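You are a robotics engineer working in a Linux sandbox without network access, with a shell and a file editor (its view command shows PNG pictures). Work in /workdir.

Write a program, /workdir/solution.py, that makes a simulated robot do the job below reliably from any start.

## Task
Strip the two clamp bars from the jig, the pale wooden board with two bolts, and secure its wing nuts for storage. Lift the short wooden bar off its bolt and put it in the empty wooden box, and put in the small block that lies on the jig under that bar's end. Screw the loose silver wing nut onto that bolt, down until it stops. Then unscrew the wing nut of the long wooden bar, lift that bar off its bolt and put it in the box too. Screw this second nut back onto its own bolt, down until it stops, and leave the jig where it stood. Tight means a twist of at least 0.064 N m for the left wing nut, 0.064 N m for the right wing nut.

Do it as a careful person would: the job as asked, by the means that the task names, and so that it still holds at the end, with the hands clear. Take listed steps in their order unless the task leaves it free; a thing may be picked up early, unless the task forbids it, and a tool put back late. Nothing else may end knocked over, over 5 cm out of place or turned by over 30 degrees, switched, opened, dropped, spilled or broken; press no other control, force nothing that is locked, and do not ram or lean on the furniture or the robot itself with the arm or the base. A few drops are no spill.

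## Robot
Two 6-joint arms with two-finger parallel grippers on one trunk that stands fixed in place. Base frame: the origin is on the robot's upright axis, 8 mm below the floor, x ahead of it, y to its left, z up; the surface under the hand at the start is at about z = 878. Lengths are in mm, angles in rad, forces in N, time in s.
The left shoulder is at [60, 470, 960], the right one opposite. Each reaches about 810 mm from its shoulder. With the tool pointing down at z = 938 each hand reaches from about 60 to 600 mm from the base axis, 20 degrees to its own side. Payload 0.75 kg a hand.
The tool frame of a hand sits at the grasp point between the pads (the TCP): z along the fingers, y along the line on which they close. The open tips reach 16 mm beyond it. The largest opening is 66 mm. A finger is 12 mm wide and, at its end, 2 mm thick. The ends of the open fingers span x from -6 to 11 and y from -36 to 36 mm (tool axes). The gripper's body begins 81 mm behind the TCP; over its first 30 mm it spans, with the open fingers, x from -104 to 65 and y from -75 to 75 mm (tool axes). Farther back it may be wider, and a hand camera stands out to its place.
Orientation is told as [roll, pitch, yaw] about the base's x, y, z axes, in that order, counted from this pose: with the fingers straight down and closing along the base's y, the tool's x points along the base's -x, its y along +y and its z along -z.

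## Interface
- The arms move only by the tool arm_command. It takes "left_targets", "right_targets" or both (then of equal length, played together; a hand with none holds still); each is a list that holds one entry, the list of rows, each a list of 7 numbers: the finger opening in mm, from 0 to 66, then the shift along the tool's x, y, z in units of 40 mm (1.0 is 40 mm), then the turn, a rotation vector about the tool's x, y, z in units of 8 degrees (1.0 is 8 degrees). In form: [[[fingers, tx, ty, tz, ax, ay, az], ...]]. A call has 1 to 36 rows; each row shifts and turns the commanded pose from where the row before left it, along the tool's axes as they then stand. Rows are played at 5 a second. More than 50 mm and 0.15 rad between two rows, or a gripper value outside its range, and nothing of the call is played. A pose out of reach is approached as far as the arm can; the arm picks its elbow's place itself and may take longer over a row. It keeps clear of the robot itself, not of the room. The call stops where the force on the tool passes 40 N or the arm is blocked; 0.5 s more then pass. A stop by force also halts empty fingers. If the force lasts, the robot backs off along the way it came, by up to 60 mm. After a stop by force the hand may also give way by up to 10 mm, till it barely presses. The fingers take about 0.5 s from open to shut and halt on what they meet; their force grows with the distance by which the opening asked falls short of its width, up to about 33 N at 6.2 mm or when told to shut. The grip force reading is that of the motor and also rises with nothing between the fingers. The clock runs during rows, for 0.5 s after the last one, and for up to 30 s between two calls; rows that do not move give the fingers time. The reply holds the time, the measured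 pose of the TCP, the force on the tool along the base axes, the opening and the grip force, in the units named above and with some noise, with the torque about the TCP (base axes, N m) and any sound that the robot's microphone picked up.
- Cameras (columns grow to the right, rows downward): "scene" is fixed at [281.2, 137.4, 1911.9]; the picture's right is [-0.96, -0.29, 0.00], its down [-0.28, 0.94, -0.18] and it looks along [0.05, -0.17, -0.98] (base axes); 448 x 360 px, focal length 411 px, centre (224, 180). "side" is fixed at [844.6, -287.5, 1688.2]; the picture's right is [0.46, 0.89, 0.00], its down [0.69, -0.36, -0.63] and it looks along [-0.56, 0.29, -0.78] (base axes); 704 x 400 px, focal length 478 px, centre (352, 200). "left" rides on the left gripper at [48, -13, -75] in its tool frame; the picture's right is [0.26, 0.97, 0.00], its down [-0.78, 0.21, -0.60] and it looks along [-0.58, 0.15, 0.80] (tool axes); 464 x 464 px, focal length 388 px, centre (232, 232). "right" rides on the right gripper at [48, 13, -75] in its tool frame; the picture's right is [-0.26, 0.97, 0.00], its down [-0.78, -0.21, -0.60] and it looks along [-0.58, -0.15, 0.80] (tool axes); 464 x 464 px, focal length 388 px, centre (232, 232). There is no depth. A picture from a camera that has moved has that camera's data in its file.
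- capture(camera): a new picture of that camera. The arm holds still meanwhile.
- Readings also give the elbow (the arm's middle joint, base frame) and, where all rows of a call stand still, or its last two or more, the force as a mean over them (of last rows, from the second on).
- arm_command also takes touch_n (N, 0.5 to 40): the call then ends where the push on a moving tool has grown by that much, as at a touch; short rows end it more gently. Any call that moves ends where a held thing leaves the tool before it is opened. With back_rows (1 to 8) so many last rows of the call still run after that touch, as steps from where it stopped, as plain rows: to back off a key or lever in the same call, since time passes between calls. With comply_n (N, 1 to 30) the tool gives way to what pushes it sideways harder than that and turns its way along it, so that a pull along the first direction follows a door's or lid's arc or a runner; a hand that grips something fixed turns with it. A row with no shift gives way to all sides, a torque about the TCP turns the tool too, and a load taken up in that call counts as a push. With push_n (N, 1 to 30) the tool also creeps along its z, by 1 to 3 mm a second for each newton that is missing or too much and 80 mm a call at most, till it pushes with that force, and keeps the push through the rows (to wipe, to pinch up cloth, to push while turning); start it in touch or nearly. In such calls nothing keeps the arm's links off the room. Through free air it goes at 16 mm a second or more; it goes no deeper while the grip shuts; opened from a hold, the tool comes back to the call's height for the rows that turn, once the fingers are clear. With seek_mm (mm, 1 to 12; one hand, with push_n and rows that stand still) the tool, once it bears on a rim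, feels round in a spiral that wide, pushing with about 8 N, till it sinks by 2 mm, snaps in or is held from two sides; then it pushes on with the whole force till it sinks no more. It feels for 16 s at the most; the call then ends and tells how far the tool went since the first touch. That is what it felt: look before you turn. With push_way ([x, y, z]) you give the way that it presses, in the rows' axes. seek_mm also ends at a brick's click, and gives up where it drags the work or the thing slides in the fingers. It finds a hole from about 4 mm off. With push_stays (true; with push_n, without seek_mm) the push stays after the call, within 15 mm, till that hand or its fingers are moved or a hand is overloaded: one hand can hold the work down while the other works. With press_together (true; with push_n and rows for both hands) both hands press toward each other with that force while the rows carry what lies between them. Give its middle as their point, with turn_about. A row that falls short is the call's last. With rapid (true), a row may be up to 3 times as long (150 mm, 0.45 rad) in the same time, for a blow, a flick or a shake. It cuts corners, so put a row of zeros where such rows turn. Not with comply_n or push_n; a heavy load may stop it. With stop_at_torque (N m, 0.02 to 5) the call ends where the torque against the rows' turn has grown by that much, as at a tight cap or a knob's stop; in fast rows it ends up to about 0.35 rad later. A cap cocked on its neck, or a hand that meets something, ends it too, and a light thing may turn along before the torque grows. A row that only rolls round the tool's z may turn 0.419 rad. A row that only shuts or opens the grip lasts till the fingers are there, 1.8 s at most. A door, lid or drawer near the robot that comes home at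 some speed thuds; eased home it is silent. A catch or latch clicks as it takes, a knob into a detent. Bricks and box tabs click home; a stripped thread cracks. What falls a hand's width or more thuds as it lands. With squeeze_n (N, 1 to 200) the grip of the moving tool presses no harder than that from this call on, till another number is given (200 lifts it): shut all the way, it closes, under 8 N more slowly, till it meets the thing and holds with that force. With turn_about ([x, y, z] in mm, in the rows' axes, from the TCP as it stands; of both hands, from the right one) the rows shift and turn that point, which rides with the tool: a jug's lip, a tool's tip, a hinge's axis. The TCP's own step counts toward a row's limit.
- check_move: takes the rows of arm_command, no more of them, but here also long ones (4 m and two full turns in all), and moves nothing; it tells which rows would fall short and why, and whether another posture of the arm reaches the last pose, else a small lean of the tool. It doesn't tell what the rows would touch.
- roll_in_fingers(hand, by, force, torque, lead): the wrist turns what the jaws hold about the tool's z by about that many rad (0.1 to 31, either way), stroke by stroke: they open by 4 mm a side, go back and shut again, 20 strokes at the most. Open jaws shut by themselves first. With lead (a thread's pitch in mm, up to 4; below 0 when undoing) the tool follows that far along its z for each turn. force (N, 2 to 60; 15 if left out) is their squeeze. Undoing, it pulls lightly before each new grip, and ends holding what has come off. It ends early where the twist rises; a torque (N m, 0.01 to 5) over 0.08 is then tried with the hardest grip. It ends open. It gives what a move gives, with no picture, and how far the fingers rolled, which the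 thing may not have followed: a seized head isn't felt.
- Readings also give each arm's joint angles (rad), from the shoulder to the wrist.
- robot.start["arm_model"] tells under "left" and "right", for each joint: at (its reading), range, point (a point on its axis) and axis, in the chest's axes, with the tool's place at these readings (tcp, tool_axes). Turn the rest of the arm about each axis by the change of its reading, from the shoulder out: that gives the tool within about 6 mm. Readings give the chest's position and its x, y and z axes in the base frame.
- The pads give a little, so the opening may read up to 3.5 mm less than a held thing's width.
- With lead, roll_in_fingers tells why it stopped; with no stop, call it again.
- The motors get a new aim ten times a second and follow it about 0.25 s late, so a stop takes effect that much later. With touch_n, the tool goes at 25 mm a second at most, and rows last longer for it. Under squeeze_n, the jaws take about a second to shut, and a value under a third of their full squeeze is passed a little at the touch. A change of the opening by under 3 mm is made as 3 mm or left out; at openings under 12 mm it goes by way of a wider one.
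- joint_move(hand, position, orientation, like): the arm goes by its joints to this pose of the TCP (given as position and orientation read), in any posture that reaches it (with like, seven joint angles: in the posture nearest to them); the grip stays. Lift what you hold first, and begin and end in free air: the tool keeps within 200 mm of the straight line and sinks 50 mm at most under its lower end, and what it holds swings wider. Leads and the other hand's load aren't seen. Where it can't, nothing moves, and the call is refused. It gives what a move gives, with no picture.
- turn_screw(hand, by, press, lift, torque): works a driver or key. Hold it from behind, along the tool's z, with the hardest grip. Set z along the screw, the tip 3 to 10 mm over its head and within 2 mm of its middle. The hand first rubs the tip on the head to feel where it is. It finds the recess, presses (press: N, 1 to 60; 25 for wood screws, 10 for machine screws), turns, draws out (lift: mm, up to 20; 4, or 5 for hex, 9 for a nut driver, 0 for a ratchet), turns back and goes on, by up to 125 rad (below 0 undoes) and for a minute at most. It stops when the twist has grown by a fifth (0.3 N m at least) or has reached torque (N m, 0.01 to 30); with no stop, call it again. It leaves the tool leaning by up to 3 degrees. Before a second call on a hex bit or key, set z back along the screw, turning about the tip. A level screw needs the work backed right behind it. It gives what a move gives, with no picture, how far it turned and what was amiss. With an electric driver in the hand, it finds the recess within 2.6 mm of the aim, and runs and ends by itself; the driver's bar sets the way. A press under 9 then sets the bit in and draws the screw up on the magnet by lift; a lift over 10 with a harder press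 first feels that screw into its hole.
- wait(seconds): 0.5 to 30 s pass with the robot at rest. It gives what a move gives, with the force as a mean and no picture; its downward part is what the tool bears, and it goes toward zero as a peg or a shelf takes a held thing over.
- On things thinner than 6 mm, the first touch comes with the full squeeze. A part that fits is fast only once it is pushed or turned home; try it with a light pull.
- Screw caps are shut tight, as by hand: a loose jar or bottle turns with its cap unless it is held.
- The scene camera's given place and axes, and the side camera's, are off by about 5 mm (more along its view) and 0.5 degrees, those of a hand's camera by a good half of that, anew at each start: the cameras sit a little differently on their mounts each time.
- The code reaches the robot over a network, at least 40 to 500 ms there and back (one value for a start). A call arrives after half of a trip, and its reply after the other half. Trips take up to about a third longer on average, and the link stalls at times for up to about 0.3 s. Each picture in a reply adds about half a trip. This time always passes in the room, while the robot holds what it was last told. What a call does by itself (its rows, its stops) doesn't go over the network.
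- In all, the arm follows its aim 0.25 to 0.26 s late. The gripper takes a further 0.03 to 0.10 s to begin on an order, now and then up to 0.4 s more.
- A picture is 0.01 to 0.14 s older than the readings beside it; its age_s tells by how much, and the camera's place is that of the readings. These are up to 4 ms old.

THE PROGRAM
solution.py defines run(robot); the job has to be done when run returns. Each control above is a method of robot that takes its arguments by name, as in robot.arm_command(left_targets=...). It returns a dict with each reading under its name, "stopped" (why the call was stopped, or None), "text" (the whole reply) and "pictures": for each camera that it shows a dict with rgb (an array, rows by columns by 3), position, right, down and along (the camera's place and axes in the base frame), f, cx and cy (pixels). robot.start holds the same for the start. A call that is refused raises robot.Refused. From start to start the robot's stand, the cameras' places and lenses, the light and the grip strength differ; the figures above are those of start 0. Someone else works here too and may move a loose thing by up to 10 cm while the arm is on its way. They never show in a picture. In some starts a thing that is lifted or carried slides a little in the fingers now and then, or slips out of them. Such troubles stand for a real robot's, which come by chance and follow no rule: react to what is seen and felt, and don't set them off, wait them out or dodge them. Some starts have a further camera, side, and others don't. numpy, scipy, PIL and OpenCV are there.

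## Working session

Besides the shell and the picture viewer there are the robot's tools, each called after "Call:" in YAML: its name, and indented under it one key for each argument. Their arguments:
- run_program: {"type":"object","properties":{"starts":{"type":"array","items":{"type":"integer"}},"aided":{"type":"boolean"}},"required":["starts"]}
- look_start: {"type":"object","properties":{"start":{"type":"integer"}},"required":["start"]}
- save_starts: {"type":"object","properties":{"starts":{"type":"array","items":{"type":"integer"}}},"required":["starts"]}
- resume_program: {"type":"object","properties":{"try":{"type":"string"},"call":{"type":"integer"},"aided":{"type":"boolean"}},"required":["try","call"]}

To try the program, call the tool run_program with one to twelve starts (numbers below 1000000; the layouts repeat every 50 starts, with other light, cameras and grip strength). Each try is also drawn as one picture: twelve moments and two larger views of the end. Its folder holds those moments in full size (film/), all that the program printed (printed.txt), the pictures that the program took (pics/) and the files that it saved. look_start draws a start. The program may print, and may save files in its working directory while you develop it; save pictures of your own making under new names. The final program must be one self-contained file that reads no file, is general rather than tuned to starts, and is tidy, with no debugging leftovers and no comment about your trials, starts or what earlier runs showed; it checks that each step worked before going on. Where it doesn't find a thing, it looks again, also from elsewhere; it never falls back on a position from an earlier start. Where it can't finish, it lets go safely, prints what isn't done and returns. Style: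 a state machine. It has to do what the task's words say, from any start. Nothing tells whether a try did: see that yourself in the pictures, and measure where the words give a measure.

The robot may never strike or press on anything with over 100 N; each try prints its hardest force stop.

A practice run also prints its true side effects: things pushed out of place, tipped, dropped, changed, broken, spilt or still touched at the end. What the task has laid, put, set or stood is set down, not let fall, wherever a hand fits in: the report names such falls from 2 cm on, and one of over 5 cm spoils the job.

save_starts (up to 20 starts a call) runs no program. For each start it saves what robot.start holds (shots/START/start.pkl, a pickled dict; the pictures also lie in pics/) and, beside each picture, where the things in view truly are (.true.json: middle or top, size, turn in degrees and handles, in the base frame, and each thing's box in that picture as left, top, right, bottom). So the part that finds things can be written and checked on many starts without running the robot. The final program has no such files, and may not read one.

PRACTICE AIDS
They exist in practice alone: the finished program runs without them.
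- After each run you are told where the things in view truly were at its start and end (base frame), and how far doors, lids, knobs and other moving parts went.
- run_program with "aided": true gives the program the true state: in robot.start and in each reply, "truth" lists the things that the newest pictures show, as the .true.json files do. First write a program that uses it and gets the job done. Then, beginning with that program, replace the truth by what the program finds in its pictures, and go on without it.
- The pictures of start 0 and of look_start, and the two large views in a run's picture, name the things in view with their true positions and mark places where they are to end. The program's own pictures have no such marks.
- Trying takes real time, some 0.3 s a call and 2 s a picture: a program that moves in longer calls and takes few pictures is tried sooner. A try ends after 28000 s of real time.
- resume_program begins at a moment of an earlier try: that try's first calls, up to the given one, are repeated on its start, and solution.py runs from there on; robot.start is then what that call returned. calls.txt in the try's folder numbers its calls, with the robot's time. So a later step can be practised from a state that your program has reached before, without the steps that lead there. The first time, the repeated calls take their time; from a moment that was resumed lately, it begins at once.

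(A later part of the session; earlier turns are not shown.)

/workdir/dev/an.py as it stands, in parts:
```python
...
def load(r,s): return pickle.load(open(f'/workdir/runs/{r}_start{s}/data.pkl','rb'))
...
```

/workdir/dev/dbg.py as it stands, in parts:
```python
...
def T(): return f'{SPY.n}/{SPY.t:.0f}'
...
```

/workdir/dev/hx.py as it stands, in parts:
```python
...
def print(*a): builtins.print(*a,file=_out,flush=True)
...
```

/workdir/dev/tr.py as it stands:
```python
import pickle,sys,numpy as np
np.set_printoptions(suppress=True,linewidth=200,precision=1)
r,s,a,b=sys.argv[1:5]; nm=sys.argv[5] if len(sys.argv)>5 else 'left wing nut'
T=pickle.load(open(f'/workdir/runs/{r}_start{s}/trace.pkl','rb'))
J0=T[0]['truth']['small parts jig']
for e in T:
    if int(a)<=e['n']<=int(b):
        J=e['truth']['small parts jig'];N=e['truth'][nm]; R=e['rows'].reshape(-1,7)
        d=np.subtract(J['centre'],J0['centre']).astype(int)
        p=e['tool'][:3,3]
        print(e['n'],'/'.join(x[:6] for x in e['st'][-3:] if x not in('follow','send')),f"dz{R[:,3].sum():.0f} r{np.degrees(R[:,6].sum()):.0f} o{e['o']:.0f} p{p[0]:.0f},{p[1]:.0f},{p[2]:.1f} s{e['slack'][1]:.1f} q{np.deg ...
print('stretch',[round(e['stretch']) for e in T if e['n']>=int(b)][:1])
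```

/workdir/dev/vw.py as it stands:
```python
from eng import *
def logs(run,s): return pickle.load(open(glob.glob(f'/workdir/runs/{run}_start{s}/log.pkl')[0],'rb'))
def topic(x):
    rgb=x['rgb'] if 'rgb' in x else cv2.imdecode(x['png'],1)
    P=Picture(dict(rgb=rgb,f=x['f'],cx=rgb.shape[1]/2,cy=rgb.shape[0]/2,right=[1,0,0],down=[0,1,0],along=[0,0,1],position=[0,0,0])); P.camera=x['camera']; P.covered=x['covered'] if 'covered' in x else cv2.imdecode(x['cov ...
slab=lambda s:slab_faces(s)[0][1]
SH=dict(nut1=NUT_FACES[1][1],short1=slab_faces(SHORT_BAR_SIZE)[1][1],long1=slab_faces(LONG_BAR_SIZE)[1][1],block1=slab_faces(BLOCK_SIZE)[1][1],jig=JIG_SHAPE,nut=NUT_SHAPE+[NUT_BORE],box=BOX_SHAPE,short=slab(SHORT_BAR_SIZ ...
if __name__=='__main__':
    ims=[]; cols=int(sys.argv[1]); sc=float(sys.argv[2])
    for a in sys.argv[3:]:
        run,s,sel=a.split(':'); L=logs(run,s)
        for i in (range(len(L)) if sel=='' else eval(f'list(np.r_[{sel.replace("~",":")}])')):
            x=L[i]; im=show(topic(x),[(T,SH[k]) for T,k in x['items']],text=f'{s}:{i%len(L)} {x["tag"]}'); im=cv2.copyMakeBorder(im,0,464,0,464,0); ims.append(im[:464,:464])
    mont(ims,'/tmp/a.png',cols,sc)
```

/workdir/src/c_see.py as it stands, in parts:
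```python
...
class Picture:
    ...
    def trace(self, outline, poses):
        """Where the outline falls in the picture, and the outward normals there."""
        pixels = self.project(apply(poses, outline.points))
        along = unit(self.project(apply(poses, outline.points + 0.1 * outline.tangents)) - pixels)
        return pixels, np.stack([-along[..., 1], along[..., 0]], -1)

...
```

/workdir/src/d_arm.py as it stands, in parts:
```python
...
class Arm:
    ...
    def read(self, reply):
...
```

```bash
cd /workdir && wc runs/031_start27/printed.txt; cat runs/031_start27/printed.txt | cut -c1-200 | tail; cat dev/hx.py; free -g; nproc; tail -22 runs/031_start27/out.txt | cut -c1-150
```

```text
0 0 0 runs/031_start27/printed.txt

# ---- dev helpers
import pickle, time, traceback, builtins
np.set_printoptions(suppress=True,linewidth=200,precision=1)
LOG=[]
TRUTH={}
_out=open('out.txt','w')
def print(*a): builtins.print(*a,file=_out,flush=True)
class Spy:
    def __init__(s,r): s.r=r; s.start=r.start; s.Refused=r.Refused; s.n=0; s.t=0; s.note(r.start); s.first=dict(TRUTH); globals()['SPY']=s
    def note(s,rep):
        s.t=rep.get('t',s.t)
        for t in rep.get('truth',[]):
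            if 'centre' in t and (t['name']!='heel block' or 'heel block' not in TRUTH and t['size'][0]==36 or 'heel block' in TRUTH and np.linalg.norm(np.subtract(t['centre'],TRUTH['heel block']['centre']))<280): TRUTH[t['name']]=t
    def __getattr__(s,k):
        def f(**kw):
            rep=getattr(s.r,k)(**kw); s.n+=1; s.note(rep)
            ex=[l for l in rep['text'].split('\n') if not l.startswith(('left_','right_','chest','t:','left joints','right joints','stops so far'))] if k!='capture' else []
            if ex and 'torque grew' not in ex[0]: print('  !',s.n,s.t,ex)
            return rep
        return f
def tr(*names): return ' | '.join(f"{n[:7]} {TRUTH[n]['centre']} y{TRUTH[n]['yaw']:.0f} t{TRUTH[n]['tilt']}" for n in names if n in TRUTH)
def jigd():
    if not TRUTH: return ''
    Q,Q0=TRUTH['small parts jig'],SPY.first['small parts jig']; d=np.subtract(Q['centre'],Q0['centre']); return f"jig {d[0]:.0f},{d[1]:.0f},{d[2]:.0f} y{Q['yaw']-Q0['yaw']:.0f} t{Q['tilt']}"
def keep(P,tag,*items):
    LOG.append(dict(tag=f'{tag} c{SPY.n}',png=cv2.imencode('.jpg',P.rgb.astype(np.uint8),[cv2.IMWRITE_JPEG_QUALITY,95])[1],f=P.focus,camera=P.camera,cov=cv2.imencode('.png',P.covered)[1],items=[i for i in items if i[0] is not None],truth=dict(TRUTH))); return len(LOG)-1
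def dump(): pickle.dump(LOG,open('log.pkl','wb'))
def fs(F): return f'm{F.merit:.2f} s{F.support:.2f} v{F.seen:.2f}'
IDS={(427, 135): 0, (412, 243): 1, (431, 151): 2, (339, 175): 3, (402, 142): 4, (404, 145): 5, (402, 138): 6, (462, 198): 7, (423, 152): 8, (423, 157): 9, (445, 187): 10, (378, 121): 11, (390, 153): 12, (388, 162): 13, (458, 142): 14, (549, 72): 15, (408, 75): 16, (388, 231): 17, (383, 88): 18, (391, 120): 19, (511, 206): 20, (380, 175): 21, (394, 172): 22, (508, 95): 23, (426, 149): 24, (376, 122): 25, (413, 98): 26, (363, 135): 27, (428, 218): 28, (389, 149): 29, (388, 236): 30, (382, 197): 31, (393, 133): 32, (397, 159): 33, (384, 176): 34, (491, 80): 35, (441, 151): 36, (382, 126): 37, (399, 91): 38, (369, 126): 39, (416, 184): 40, (387, 146): 41, (393, 211): 42, (385, 185): 43, (414, 138): 44, (395, 138): 45, (388, 232): 46, (379, 180): 47, (392, 112): 48, (407, 120): 49}
def layout(): 
    c=SPY.first['small parts jig']['centre']; return IDS[min(IDS,key=lambda k:abs(k[0]-c[0])+abs(k[1]-c[1]))]
SW=[]
_sweep=sweep
def sweep(*a,**k):
    r=_sweep(*a,**k); SW.append(fs(r[0]) if r else '-'); return r
def sw():
    r=' ; '.join(SW); SW.clear(); return r
def run(robot):
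    try: main(Spy(robot))
    except Exception: print(traceback.format_exc()[-700:])
    dump()
               total        used        free      shared  buff/cache   available
Mem:               3           0           3           0           0           3
Swap:              0           0           0
2
  6 on_bolt short bar  m0.41 s0.70 v1.00 e-3,1,-2 t11
  7 jig  m0.23 s0.91 v0.34 (0,-0,-0.3 y-0) jig 0,0,0 y0 t5
  8 again short bar  m0.39 s0.72 v0.79 e-2,2,-4 t11
  9 again short bar  m0.38 s0.79 v0.59 e-3,1,-1 t11
30/66 picked short bar l 0.0 27.3 [ 1.2  0.  20.6] jig 0,0,0 y0 t5
== GOT 30/66 0
== DROP [ -51. -161.   83.] [ -73. -187.    5.] 10
  10 jig  m0.19 s0.85 v0.30 (-1,0,-0.1 y-0) jig 0,0,0 y0 t5
  11 lying short bar  m0.60 s0.75 v0.89 ; m0.40 s0.47 v0.80 e1,2,-0 t10
  12 again short bar  m0.60 s0.67 v1.00 e-1,1,-0 t10
  13 again short bar  m0.69 s0.79 v1.00 e-1,-1,-1 t10
  14 again short bar  m0.51 s0.95 v0.72 e-0,1,0 t10
57/118 picked short bar l -35.0 26.8 [ 7.2  0.  21. ] jig 0,0,0 y0 t5
== GOT 57/118 0
== DROP [ -25. -131.   96.] [-177. -115. -812.] 168
  15 jig  m0.22 s0.95 v0.30 (-1,0,0.1 y-0) jig 0,0,0 y0 t5
  16 lying short bar NO m0.46 s0.54 v1.00 ; m0.42 s0.48 v1.00 e58,-69,975 t0
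  17 lying short bar NO m0.32 s0.45 v0.89 ; m0.32 s0.51 v0.90 e58,-69,975 t0
  18 lying short bar NO m0.26 s0.53 v0.70 ; m0.46 s0.44 v0.97 e58,-69,975 t0
  19 lying short bar NO m0.27 s0.29 v1.00 ; m0.35 s0.39 v1.00 e58,-69,975 t0
  20 lying short bar NO m0.25 s0.41 v1.00 ; m0.32 s0.33 v1.00 e58,-69,975 t0
  21 lying short bar NO m0.28 s0.43 v1.00 ; m0.40 s0.28 v1.00 e58,-69,975 t0
```

```bash
cd /workdir/dev && python tr.py 031 233 735 760 'left wing nut' | cut -c1-150
```

```text
735 run_to/stroke/let_go dz-4 r180 o50 p380,109,961.0 s0.3 q22.64 f2 J-13,0,0 y-2 t5 N376,125,941 t5
736 stroke/grasp/grip dz0 r0 o28 p380,109,961.0 s0.3 q22.65 f1 J-12,0,0 y-3 t5 N377,124,941 t5
737 unscre/run_to/stroke dz4 r0 o27 p381,109,959.2 s0.3 q22.67 f8 J-12,0,0 y-3 t5 N377,124,941 t4
738 unscre/run_to/stroke dz-1 r-180 o26 p384,111,959.3 s0.3 q22.71 f3 J-13,0,0 y-2 t5 N376,125,942 t5
739 run_to/stroke/let_go dz-4 r180 o50 p381,109,961.6 s0.3 q22.66 f-1 J-13,0,0 y-2 t5 N376,125,942 t5
741 stroke/grasp/grip dz0 r0 o27 p381,109,961.5 s0.3 q22.68 f-1 J-12,0,0 y-3 t5 N377,124,942 t5
742 unscre/run_to/stroke dz4 r0 o26 p381,109,959.5 s0.3 q22.67 f9 J-12,0,0 y-3 t5 N377,124,942 t4
743 unscre/run_to/stroke dz-1 r-180 o26 p384,111,959.6 s0.3 q22.66 f8 J-13,0,0 y-3 t5 N376,125,942 t5
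744 run_to/stroke/let_go dz-4 r180 o50 p379,109,960.5 s0.3 q22.72 f1 J-13,0,0 y-3 t5 N376,125,942 t5
745 stroke/grasp/grip dz0 r0 o27 p380,109,960.5 s0.3 q22.72 f0 J-12,0,0 y-3 t5 N376,124,942 t4
746 unscre/run_to/stroke dz4 r0 o26 p380,109,960.1 s0.3 q22.64 f10 J-12,0,0 y-3 t5 N376,124,942 t4
747 unscre/run_to/stroke dz-1 r-180 o26 p383,112,960.2 s0.3 q22.56 f-1 J-14,1,0 y-2 t5 N375,125,943 t5
748 run_to/stroke/let_go dz-4 r180 o50 p381,108,963.8 s0.3 q22.62 f3 J-14,1,0 y-2 t5 N375,125,943 t5
750 centre/trim dz0 r-0 o50 p380,109,963.8 s0.3 q22.68 f0 J-14,1,0 y-2 t5 N375,125,943 t5
751 stroke/grasp/grip dz0 r0 o28 p381,110,963.8 s0.2 q22.68 f3 J-13,0,0 y-2 t5 N376,125,943 t5
752 unscre/run_to/stroke dz4 r0 o27 p380,110,961.4 s0.2 q22.62 f8 J-13,0,0 y-2 t5 N375,125,943 t5
753 unscre/run_to/stroke dz-1 r-180 o26 p381,111,961.4 s0.2 q22.68 f1 J-14,1,0 y-2 t5 N374,125,943 t5
754 run_to/stroke/let_go dz-4 r180 o50 p380,112,962.9 s0.2 q22.63 f-1 J-14,1,0 y-2 t5 N375,125,943 t5
756 stroke/grasp/grip dz0 r0 o27 p380,112,963.0 s0.2 q22.62 f0 J-14,1,0 y-2 t5 N374,126,944 t10
757 unscre/run_to/stroke dz4 r0 o27 p380,112,963.0 s0.2 q22.65 f11 J-14,1,0 y-2 t5 N374,126,944 t10
758 unscre/run_to/stroke dz-1 r-180 o27 p378,109,963.0 s0.2 q22.62 f5 J-14,1,0 y-2 t5 N372,124,944 t8
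759 run_to/stroke/let_go dz-4 r180 o50 p379,111,964.5 s0.2 q22.67 f-1 J-14,1,0 y-2 t5 N307,77,880 t113
stretch [418]
```

```bash
cd /workdir/dev && cat > cnt.py <<'E'
import pickle,glob,sys,numpy as np
def wrap(a,p): return (a+p/2)%p-p/2
for d in sorted(glob.glob('../runs/0[23][0189]_start*')):
    try: T=pickle.load(open(d+'/trace.pkl','rb'))
    except Exception: continue
    U=[t for t in T if any(s in t['st'] for s in('unscrew','take_off','comes_off','leaves_bolt','run_to','loosen','centre'))]
    i0=next((i for i,t in enumerate(T) if 'loosen' in t['st']),None)
    if i0 is None: continue
    tot=0; last=None; rows=[]; ev=[]
    for t in T[i0:]:
        N,J=t['truth']['left wing nut'],t['truth']['small parts jig']
        y=N['yaw']-J['yaw']
        if last is None: y0=y
        else:
            r=np.degrees(t['rows'][:,6].sum()) if t['rows'][0,0]==0 else 0
            tot+=wrap(y-last+r,360)-r
        last=y
        p=t['things']['left wing nut']
        if p is None: break
        h=(np.linalg.inv(t['jig'])@p)[2,3]
        if 'grasp' in t['st']: rows.append((tot/360,h))
        if t['st'][-1]=='take_off': ev.append(f'{tot/360:.1f}({h:.1f})')
        if 'set_aside' in t['st'] or abs(N['tilt']-5)>20 : break
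    R=np.array(rows)
    if len(R)<20: continue
    res=R[:,1]-R[:,0]*1.27
    print(d[8:],f'y0 {y0%360:.0f} end {tot/360:.1f}',' '.join(ev),'| h0 by quarter',[round(float(np.median(x)),1) for x in np.array_split(res,5)],f'sd {res.std():.2f}')
E
python cnt.py
```

```text
028_start0 y0 359 end 22.4 22.4(53.1) | h0 by quarter [26.8, 26.9, 26.1, 26.0, 26.1] sd 0.46
028_start15 y0 0 end 18.2  | h0 by quarter [27.0, 26.7, 27.0, 26.5, 25.7] sd 0.77
028_start2 y0 0 end 22.4 22.4(53.2) | h0 by quarter [26.9, 27.0, 26.5, 26.4, 25.8] sd 0.49
028_start20 y0 0 end 22.0 21.5(53.1) 21.5(54.4) 22.0(54.2) | h0 by quarter [26.6, 26.7, 26.9, 26.9, 26.9] sd 0.28
028_start23 y0 0 end 21.5 21.5(53.0) | h0 by quarter [26.3, 27.1, 27.3, 27.3, 27.4] sd 0.50
028_start30 y0 0 end 21.9 21.9(53.1) | h0 by quarter [26.7, 26.7, 26.9, 26.6, 26.5] sd 0.28
028_start35 y0 0 end 21.5 21.5(53.2) | h0 by quarter [26.9, 26.0, 26.4, 27.2, 26.4] sd 0.55Traceback (most recent call last):
  File "/workdir/dev/cnt.py", line 15, in <module>
    r=np.degrees(t['rows'][:,6].sum()) if t['rows'][0,0]==0 else 0
                                          ~~~~~~~~~^^^^^
IndexError: too many indices for array: array is 1-dimensional, but 2 were indexed
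```

```bash
cd /workdir/dev && sed -i "s/if t\['rows'\]\[0,0\]==0 else 0/if t['rows'].ndim==2 and t['rows'][0,0]==0 else 0/" cnt.py && python - <<'E'
import re
s=open('cnt.py').read()
s=s.replace("        if t['st'][-1]=='take_off'","        if tot>20.4*360 and t['st'][-1]=='let_go': ev.append(f\"[{tot/360:.1f} t{N['tilt']}]\")\n        if t['st'][-1]=='take_off'")
open('cnt.py','w').write(s)
E
python cnt.py | sed 's/ h0 by quarter//; s/_start/:/; s/y0 0 //'
```

```text
028:0 y0 359 end 22.4 [20.6 t5] [21.1 t5] [21.6 t5] 22.4(53.1) | [26.8, 26.9, 26.1, 26.0, 26.1] sd 0.46
028:15 end 18.2  | [27.0, 26.7, 27.0, 26.5, 25.7] sd 0.77
028:2 end 22.4 [20.6 t5] [21.1 t5] [21.6 t5] 22.4(53.2) | [26.9, 27.0, 26.5, 26.4, 25.8] sd 0.49
028:20 end 22.0 [20.8 t5] 21.5(53.1) 21.5(54.4) 22.0(54.2) | [26.6, 26.7, 26.9, 26.9, 26.9] sd 0.28
028:23 end 21.5 [20.8 t5] 21.5(53.0) | [26.3, 27.1, 27.3, 27.3, 27.4] sd 0.50
028:30 end 21.9 [20.6 t5] [21.1 t5] 21.9(53.1) | [26.7, 26.7, 26.9, 26.6, 26.5] sd 0.28
028:35 end 21.5 [20.6 t5] 21.5(53.2) | [26.9, 26.0, 26.4, 27.2, 26.4] sd 0.55
029:15 y0 291 end 22.2 [20.5 t5] [21.0 t5] [21.5 t5] 22.2(53.8) | [25.8, 28.1, 27.6, 26.3, 26.2] sd 1.43
029:2 y0 1 end 23.9 [20.6 t5] [21.1 t5] [21.6 t5] [22.1 t5] [22.6 t5] [23.1 t5] 23.9(53.1) | [26.7, 26.2, 26.3, 26.0, 25.6] sd 0.88
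029:7 end 22.0 20.5(53.9) 21.0(48.8) 21.5(52.8) 22.0(50.3) | [27.0, 27.3, 28.1, 28.7, 28.5] sd 1.28
030:101 y0 1 end 22.0 [20.6 t5] [21.1 t5] 21.5(54.3) 22.0(54.1) | [26.7, 26.8, 27.0, 27.1, 27.4] sd 0.30
030:104 y0 359 end 21.9 [20.6 t5] [21.1 t5] 21.9(53.1) | [26.7, 26.9, 26.6, 26.4, 26.3] sd 0.36
030:109 end 22.4 [20.6 t5] [21.1 t5] [21.6 t5] 22.4(53.3) | [27.0, 26.7, 26.2, 25.7, 26.0] sd 0.56
030:112 y0 359 end 22.4 [20.7 t5] [21.1 t5] [21.6 t5] 22.4(53.4) | [26.8, 26.8, 27.0, 26.4, 26.4] sd 0.32
030:115 end 22.0 [20.8 t5] [21.3 t5] 22.0(53.0) | [26.6, 26.7, 26.6, 26.7, 26.1] sd 0.45
030:123 y0 359 end 21.0 20.0(53.0) 20.5(51.8) 21.0(52.0) | [24.7, 28.2, 29.0, 28.4, 28.3] sd 1.95
030:135 y0 359 end 22.0 [20.4 t5] [20.9 t5] 21.5(53.2) 22.0(53.3) | [26.7, 26.8, 27.1, 26.9, 26.8] sd 0.31
030:140 y0 1 end 22.0 [20.7 t5] 21.5(53.2) 22.0(54.0) | [26.5, 26.5, 26.8, 26.7, 26.4] sd 0.33
030:148 end 22.0 [20.8 t5] [21.3 t5] 22.0(53.6) | [26.8, 26.7, 27.0, 26.8, 26.5] sd 0.42
031:210 end 22.0 [20.7 t5] 21.5(53.1) 22.0(53.8) | [26.8, 27.0, 26.8, 27.0, 27.1] sd 0.25
031:214 y0 1 end 22.0 [20.6 t5] 21.5(53.2) 22.0(53.4) | [26.9, 27.0, 27.3, 26.8, 26.4] sd 0.35
031:220 end 22.0 [20.8 t5] [21.2 t5] 22.0(53.4) | [26.9, 26.7, 27.0, 27.3, 27.1] sd 0.41
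031:223 y0 1 end 22.0 [20.8 t5] [21.3 t5] 22.0(53.8) | [26.5, 26.7, 27.2, 27.3, 25.7] sd 0.68
031:233 y0 359 end 22.7 [20.7 t5] [21.2 t5] [21.7 t5] [22.7 t113] | [26.6, 26.4, 27.2, 25.5, 25.2] sd 0.95
```

```bash
cd /workdir && for s in 3 11 16 31 46; do echo "--- $s"; tac runs/031_start$s/out.txt | sed '/DROP/q' | tac | grep -v " jig  m" | sed 's/  */ /g; s/setback while trying to fix/SB/' | cut -c1-100 | head -17; done
```

```text
--- 3
== DROP [ -40. -146. 85.] [ -32. -198. -8.] 0
 50 lying short bar m0.41 s0.72 v0.58 ; m0.25 s0.64 v0.67 e1,1,-1 t0
 51 again short bar m0.64 s0.78 v1.00 e-1,1,-1 t0
SB: no hand can get hold of the short bar
 53 lying short bar m0.46 s0.80 v0.73 ; m0.39 s0.54 v1.00 e-1,0,-1 t0
 54 again short bar m0.64 s0.76 v1.00 e-1,1,-1 t0
SB: no hand can get hold of the short bar
 56 lying short bar m0.44 s0.79 v0.74 ; m0.39 s0.54 v1.00 e-1,0,-1 t0
 57 again short bar m0.64 s0.76 v1.00 e-1,1,-1 t0
SB: no hand can get hold of the short bar
END 229/424
--- 11
== DROP [ -53. -184. 73.] [ -72. -189. 1.] 150
 21 lying short bar m0.38 s0.69 v0.74 ; m0.27 s0.46 v0.77 e3,-1,-4 t150
 22 again short bar m0.49 s0.68 v1.00 e0,-0,-3 t150
 23 again short bar NO m0.41 s0.38 v1.00 e0,-0,-3 t150
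SB: the short bar is no longer where it was
 25 lying short bar m0.38 s0.71 v0.74 ; m0.27 s0.42 v0.91 e1,-1,-4 t150
 26 again short bar m0.49 s0.68 v1.00 e0,-0,-3 t150
 27 again short bar NO m0.37 s0.41 v1.00 e0,-0,-3 t150
SB: the short bar is no longer where it was
 29 lying short bar m0.38 s0.73 v0.76 ; m0.28 s0.43 v0.92 e1,-1,-3 t150
 30 again short bar m0.45 s0.66 v1.00 e0,-1,-3 t150
 31 again short bar m0.40 s0.46 v1.00 e4,-1,-2 t150
 32 again short bar m0.43 s0.57 v1.00 e0,3,1 t150
SB: the fingers did not close on the short bar
END 124/251
--- 16
== DROP [ -8. -191. 70.] [ -17. -198. -5.] 90
 19 lying block NO m0.34 s0.41 v0.80 ; m0.35 s0.52 v1.00 e-3,8,74 t90
 20 lying block m0.33 s0.45 v0.72 ; m0.34 s0.41 v0.93 e-43,-0,34 t90
 21 again block m0.45 s0.67 v1.00 e-48,6,34 t90
 22 again block m0.46 s0.76 v0.96 e-44,-0,35 t90
 23 again block m0.44 s0.78 v0.66 e-46,-5,31 t90
 ! 91 197.9 ['stopped in row 3 (left hand): the force on the tool passed its limit at 40 N (the read
SB: the fingers did not close on the block
 25 lying block m0.32 s0.51 v1.00 ; m0.29 s0.51 v1.00 e18,81,12 t90
 26 again block NO m0.07 s0.19 v1.00 e18,81,12 t90
 27 lying block m0.50 s0.78 v0.73 ; m0.65 s0.90 v0.89 e-4,1,1 t90
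 28 again block m0.52 s0.64 v1.00 e-6,0,1 t90
SB: no hand can get hold of the block
 30 lying block NO m0.37 s0.35 v1.00 ; m0.35 s0.44 v1.00 e-6,-0,-3 t90
 31 lying block m0.31 s0.50 v1.00 ; m0.46 s0.58 v1.00 e5,78,14 t90
 32 again block NO m0.14 s0.24 v1.00 e5,78,14 t90
 33 lying block m0.29 s0.32 v1.00 ; m0.35 s0.61 v0.71 e0,70,14 t90
--- 31
== DROP [ -69. -140. 53.] [ -69. -140. 53.] 90
 47 lying block m0.27 s0.43 v1.00 ; m0.37 s0.54 v1.00 e71,8,-36 t90
 48 again block NO m0.04 s0.19 v1.00 e71,8,-36 t90
 49 lying block NO m0.38 s0.43 v0.89 ; m0.33 s0.40 v0.86 e71,8,-40 t90
 50 lying block m0.36 s0.46 v0.86 ; m0.43 s0.50 v0.95 e71,75,-37 t90
 51 again block NO m0.38 s0.36 v1.00 e71,75,-37 t90
 52 lying block m0.33 s0.54 v1.00 ; m0.31 s0.51 v1.00 e213,-116,-56 t90
 53 again block m0.35 s0.51 v1.00 e220,-107,-56 t90
 54 again block NO m0.29 s0.38 v1.00 e220,-107,-56 t90
SB: the block is no longer where it was
 56 lying block m0.46 s0.52 v1.00 ; m0.47 s0.50 v1.00 e337,-122,-56 t90
 57 again block NO m0.34 s0.35 v1.00 e337,-122,-56 t90
 58 lying block m0.39 s0.37 v1.00 ; m0.45 s0.65 v0.81 e41,-105,-53 t90
 59 again block NO m0.32 s0.38 v1.00 e41,-105,-53 t90
 60 lying block m0.40 s0.50 v0.87 ; m0.34 s0.25 v1.00 e92,-54,-25 t90
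 61 again block m0.52 s0.65 v1.00 e93,-51,-25 t90
 62 again block NO m0.18 s0.30 v1.00 e93,-51,-25 t90
--- 46
== DROP [ -12. -126. 79.] [ -2. -83. 6.] 5
 87 lying short bar m0.63 s0.89 v0.87 ; m0.37 s0.50 v0.81 e3,-1,-2 t5
 88 again short bar m0.58 s0.80 v1.00 e3,-1,-2 t5
SB: no hand can get hold of the short bar
 90 lying short bar m0.64 s0.71 v1.00 ; m0.44 s0.62 v1.00 e1,0,-1 t5
 91 again short bar m0.58 s0.79 v1.00 e1,1,-2 t5
SB: no hand can get hold of the short bar
 93 lying short bar m0.64 s0.75 v1.00 ; m0.45 s0.63 v1.00 e1,0,-1 t5
 94 again short bar m0.61 s0.73 v1.00 e1,0,-2 t5
SB: no hand can get hold of the short bar
END 435/712
```

```bash
cd /workdir/dev && python vw.py 5 0.62 031:16:19,21,25,27,31 031:31:47,50,53,61,65 031:46:88 031:11:22,23 031:3:51
```

```text
(no output)
```

View /tmp/a.png

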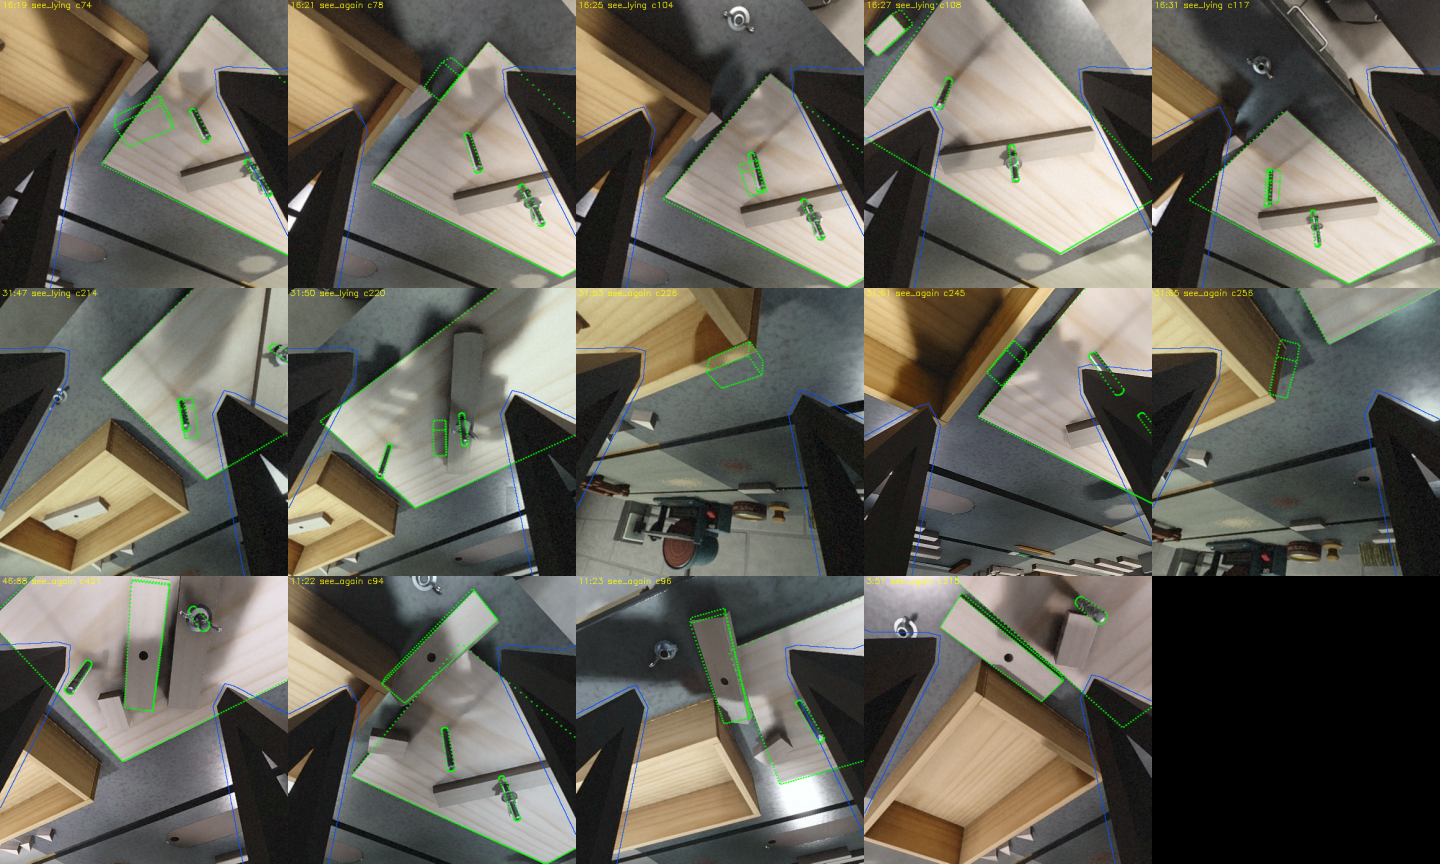

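```bash
cd /workdir && rm -rf src_031 && cp -r src src_031 && cat dev/ed.py && grep -h "again block" runs/0[23][0189]_start{1??,2??}/out.txt | sed -E 's/.*block//' | awk '{print $1,$2}' | sort | awk '{printf "%s ", $0} END{print ""}' | cut -c1-900; grep -h "lying block" runs/0[23][0189]_start{1??,2??}/out.txt | sed -E 's/.*block//' | cut -c1-40 | sort | head -8
```

```text
def sub(f,a,b,n=1):
    f=f'/workdir/src/{f}.py' if '/' not in f else '/workdir/'+f
    s=open(f).read(); assert s.count(a)>=1,(f,a); assert n==0 or s.count(a)==1,(f,a,'many'); open(f,'w').write(s.replace(a,b))
def cut(f,a,z,b):
    f=f'/workdir/src/{f}.py' if '/' not in f else '/workdir/'+f
    s=open(f).read(); i=s.index(a); j=len(s) if z is None else s.index(z,i+1); open(f,'w').write(s[:i]+b+s[j:])
m0.48 s0.76 m0.51 s0.70 m0.51 s0.80 m0.52 s0.66 m0.53 s0.70 m0.54 s0.81 m0.54 s0.81 m0.54 s0.82 m0.54 s0.85 m0.55 s0.70 m0.55 s0.78 m0.55 s0.82 m0.55 s0.83 m0.56 s0.71 m0.56 s0.80 m0.56 s0.82 m0.56 s0.86 m0.57 s0.75 m0.57 s0.78 m0.57 s0.85 m0.57 s0.89 m0.58 s0.84 m0.59 s0.87 m0.60 s0.88 m0.61 s0.74 m0.61 s0.82 m0.61 s0.84 m0.61 s0.85 m0.62 s0.60 m0.62 s0.64 m0.62 s0.79 m0.62 s0.83 m0.62 s0.84 m0.63 s0.80 m0.63 s0.86 m0.63 s0.88 m0.63 s0.90 m0.63 s0.90 m0.64 s0.69 m0.64 s0.78 m0.64 s0.86 m0.64 s0.88 m0.64 s0.90 m0.65 s0.82 m0.65 s0.88 m0.65 s0.95 m0.65 s0.95 m0.66 s0.72 m0.66 s0.73 m0.68 s0.75 m0.68 s0.95 m0.68 s0.95 m0.69 s0.92 m0.69 s0.93 m0.70 s0.86 m0.70 s0.90 m0.70 s0.92 m0.70 s0.93 m0.71 s0.94 m0.71 s0.96 m0.72 s0.81 m0.72 s0.97 m0.72 s0.97 m0.72 s0.97 m0.73 s0.81 m0.73 s0.93 m0.73 s0.96 m0.76 s0.97 m0.76 s0.97 m0.77 s0.99 m0.78 s0.99 m0.80 s0.96 
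  m0.44 s0.86 v0.86 ; m0.40 s0.54 v1.00 
  m0.46 s0.78 v0.89 ; m0.45 s0.63 v1.00 
  m0.47 s0.74 v1.00 ; m0.43 s0.47 v1.00 
  m0.47 s0.79 v0.92 ; m0.39 s0.51 v1.00 
  m0.49 s0.74 v1.00 ; m0.44 s0.54 v1.00 
  m0.49 s0.79 v0.85 ; m0.37 s0.62 v0.84 
  m0.49 s0.88 v0.88 ; m0.30 s0.41 v1.00 
  m0.52 s0.75 v1.00 ; m0.46 s0.58 v1.00 
```

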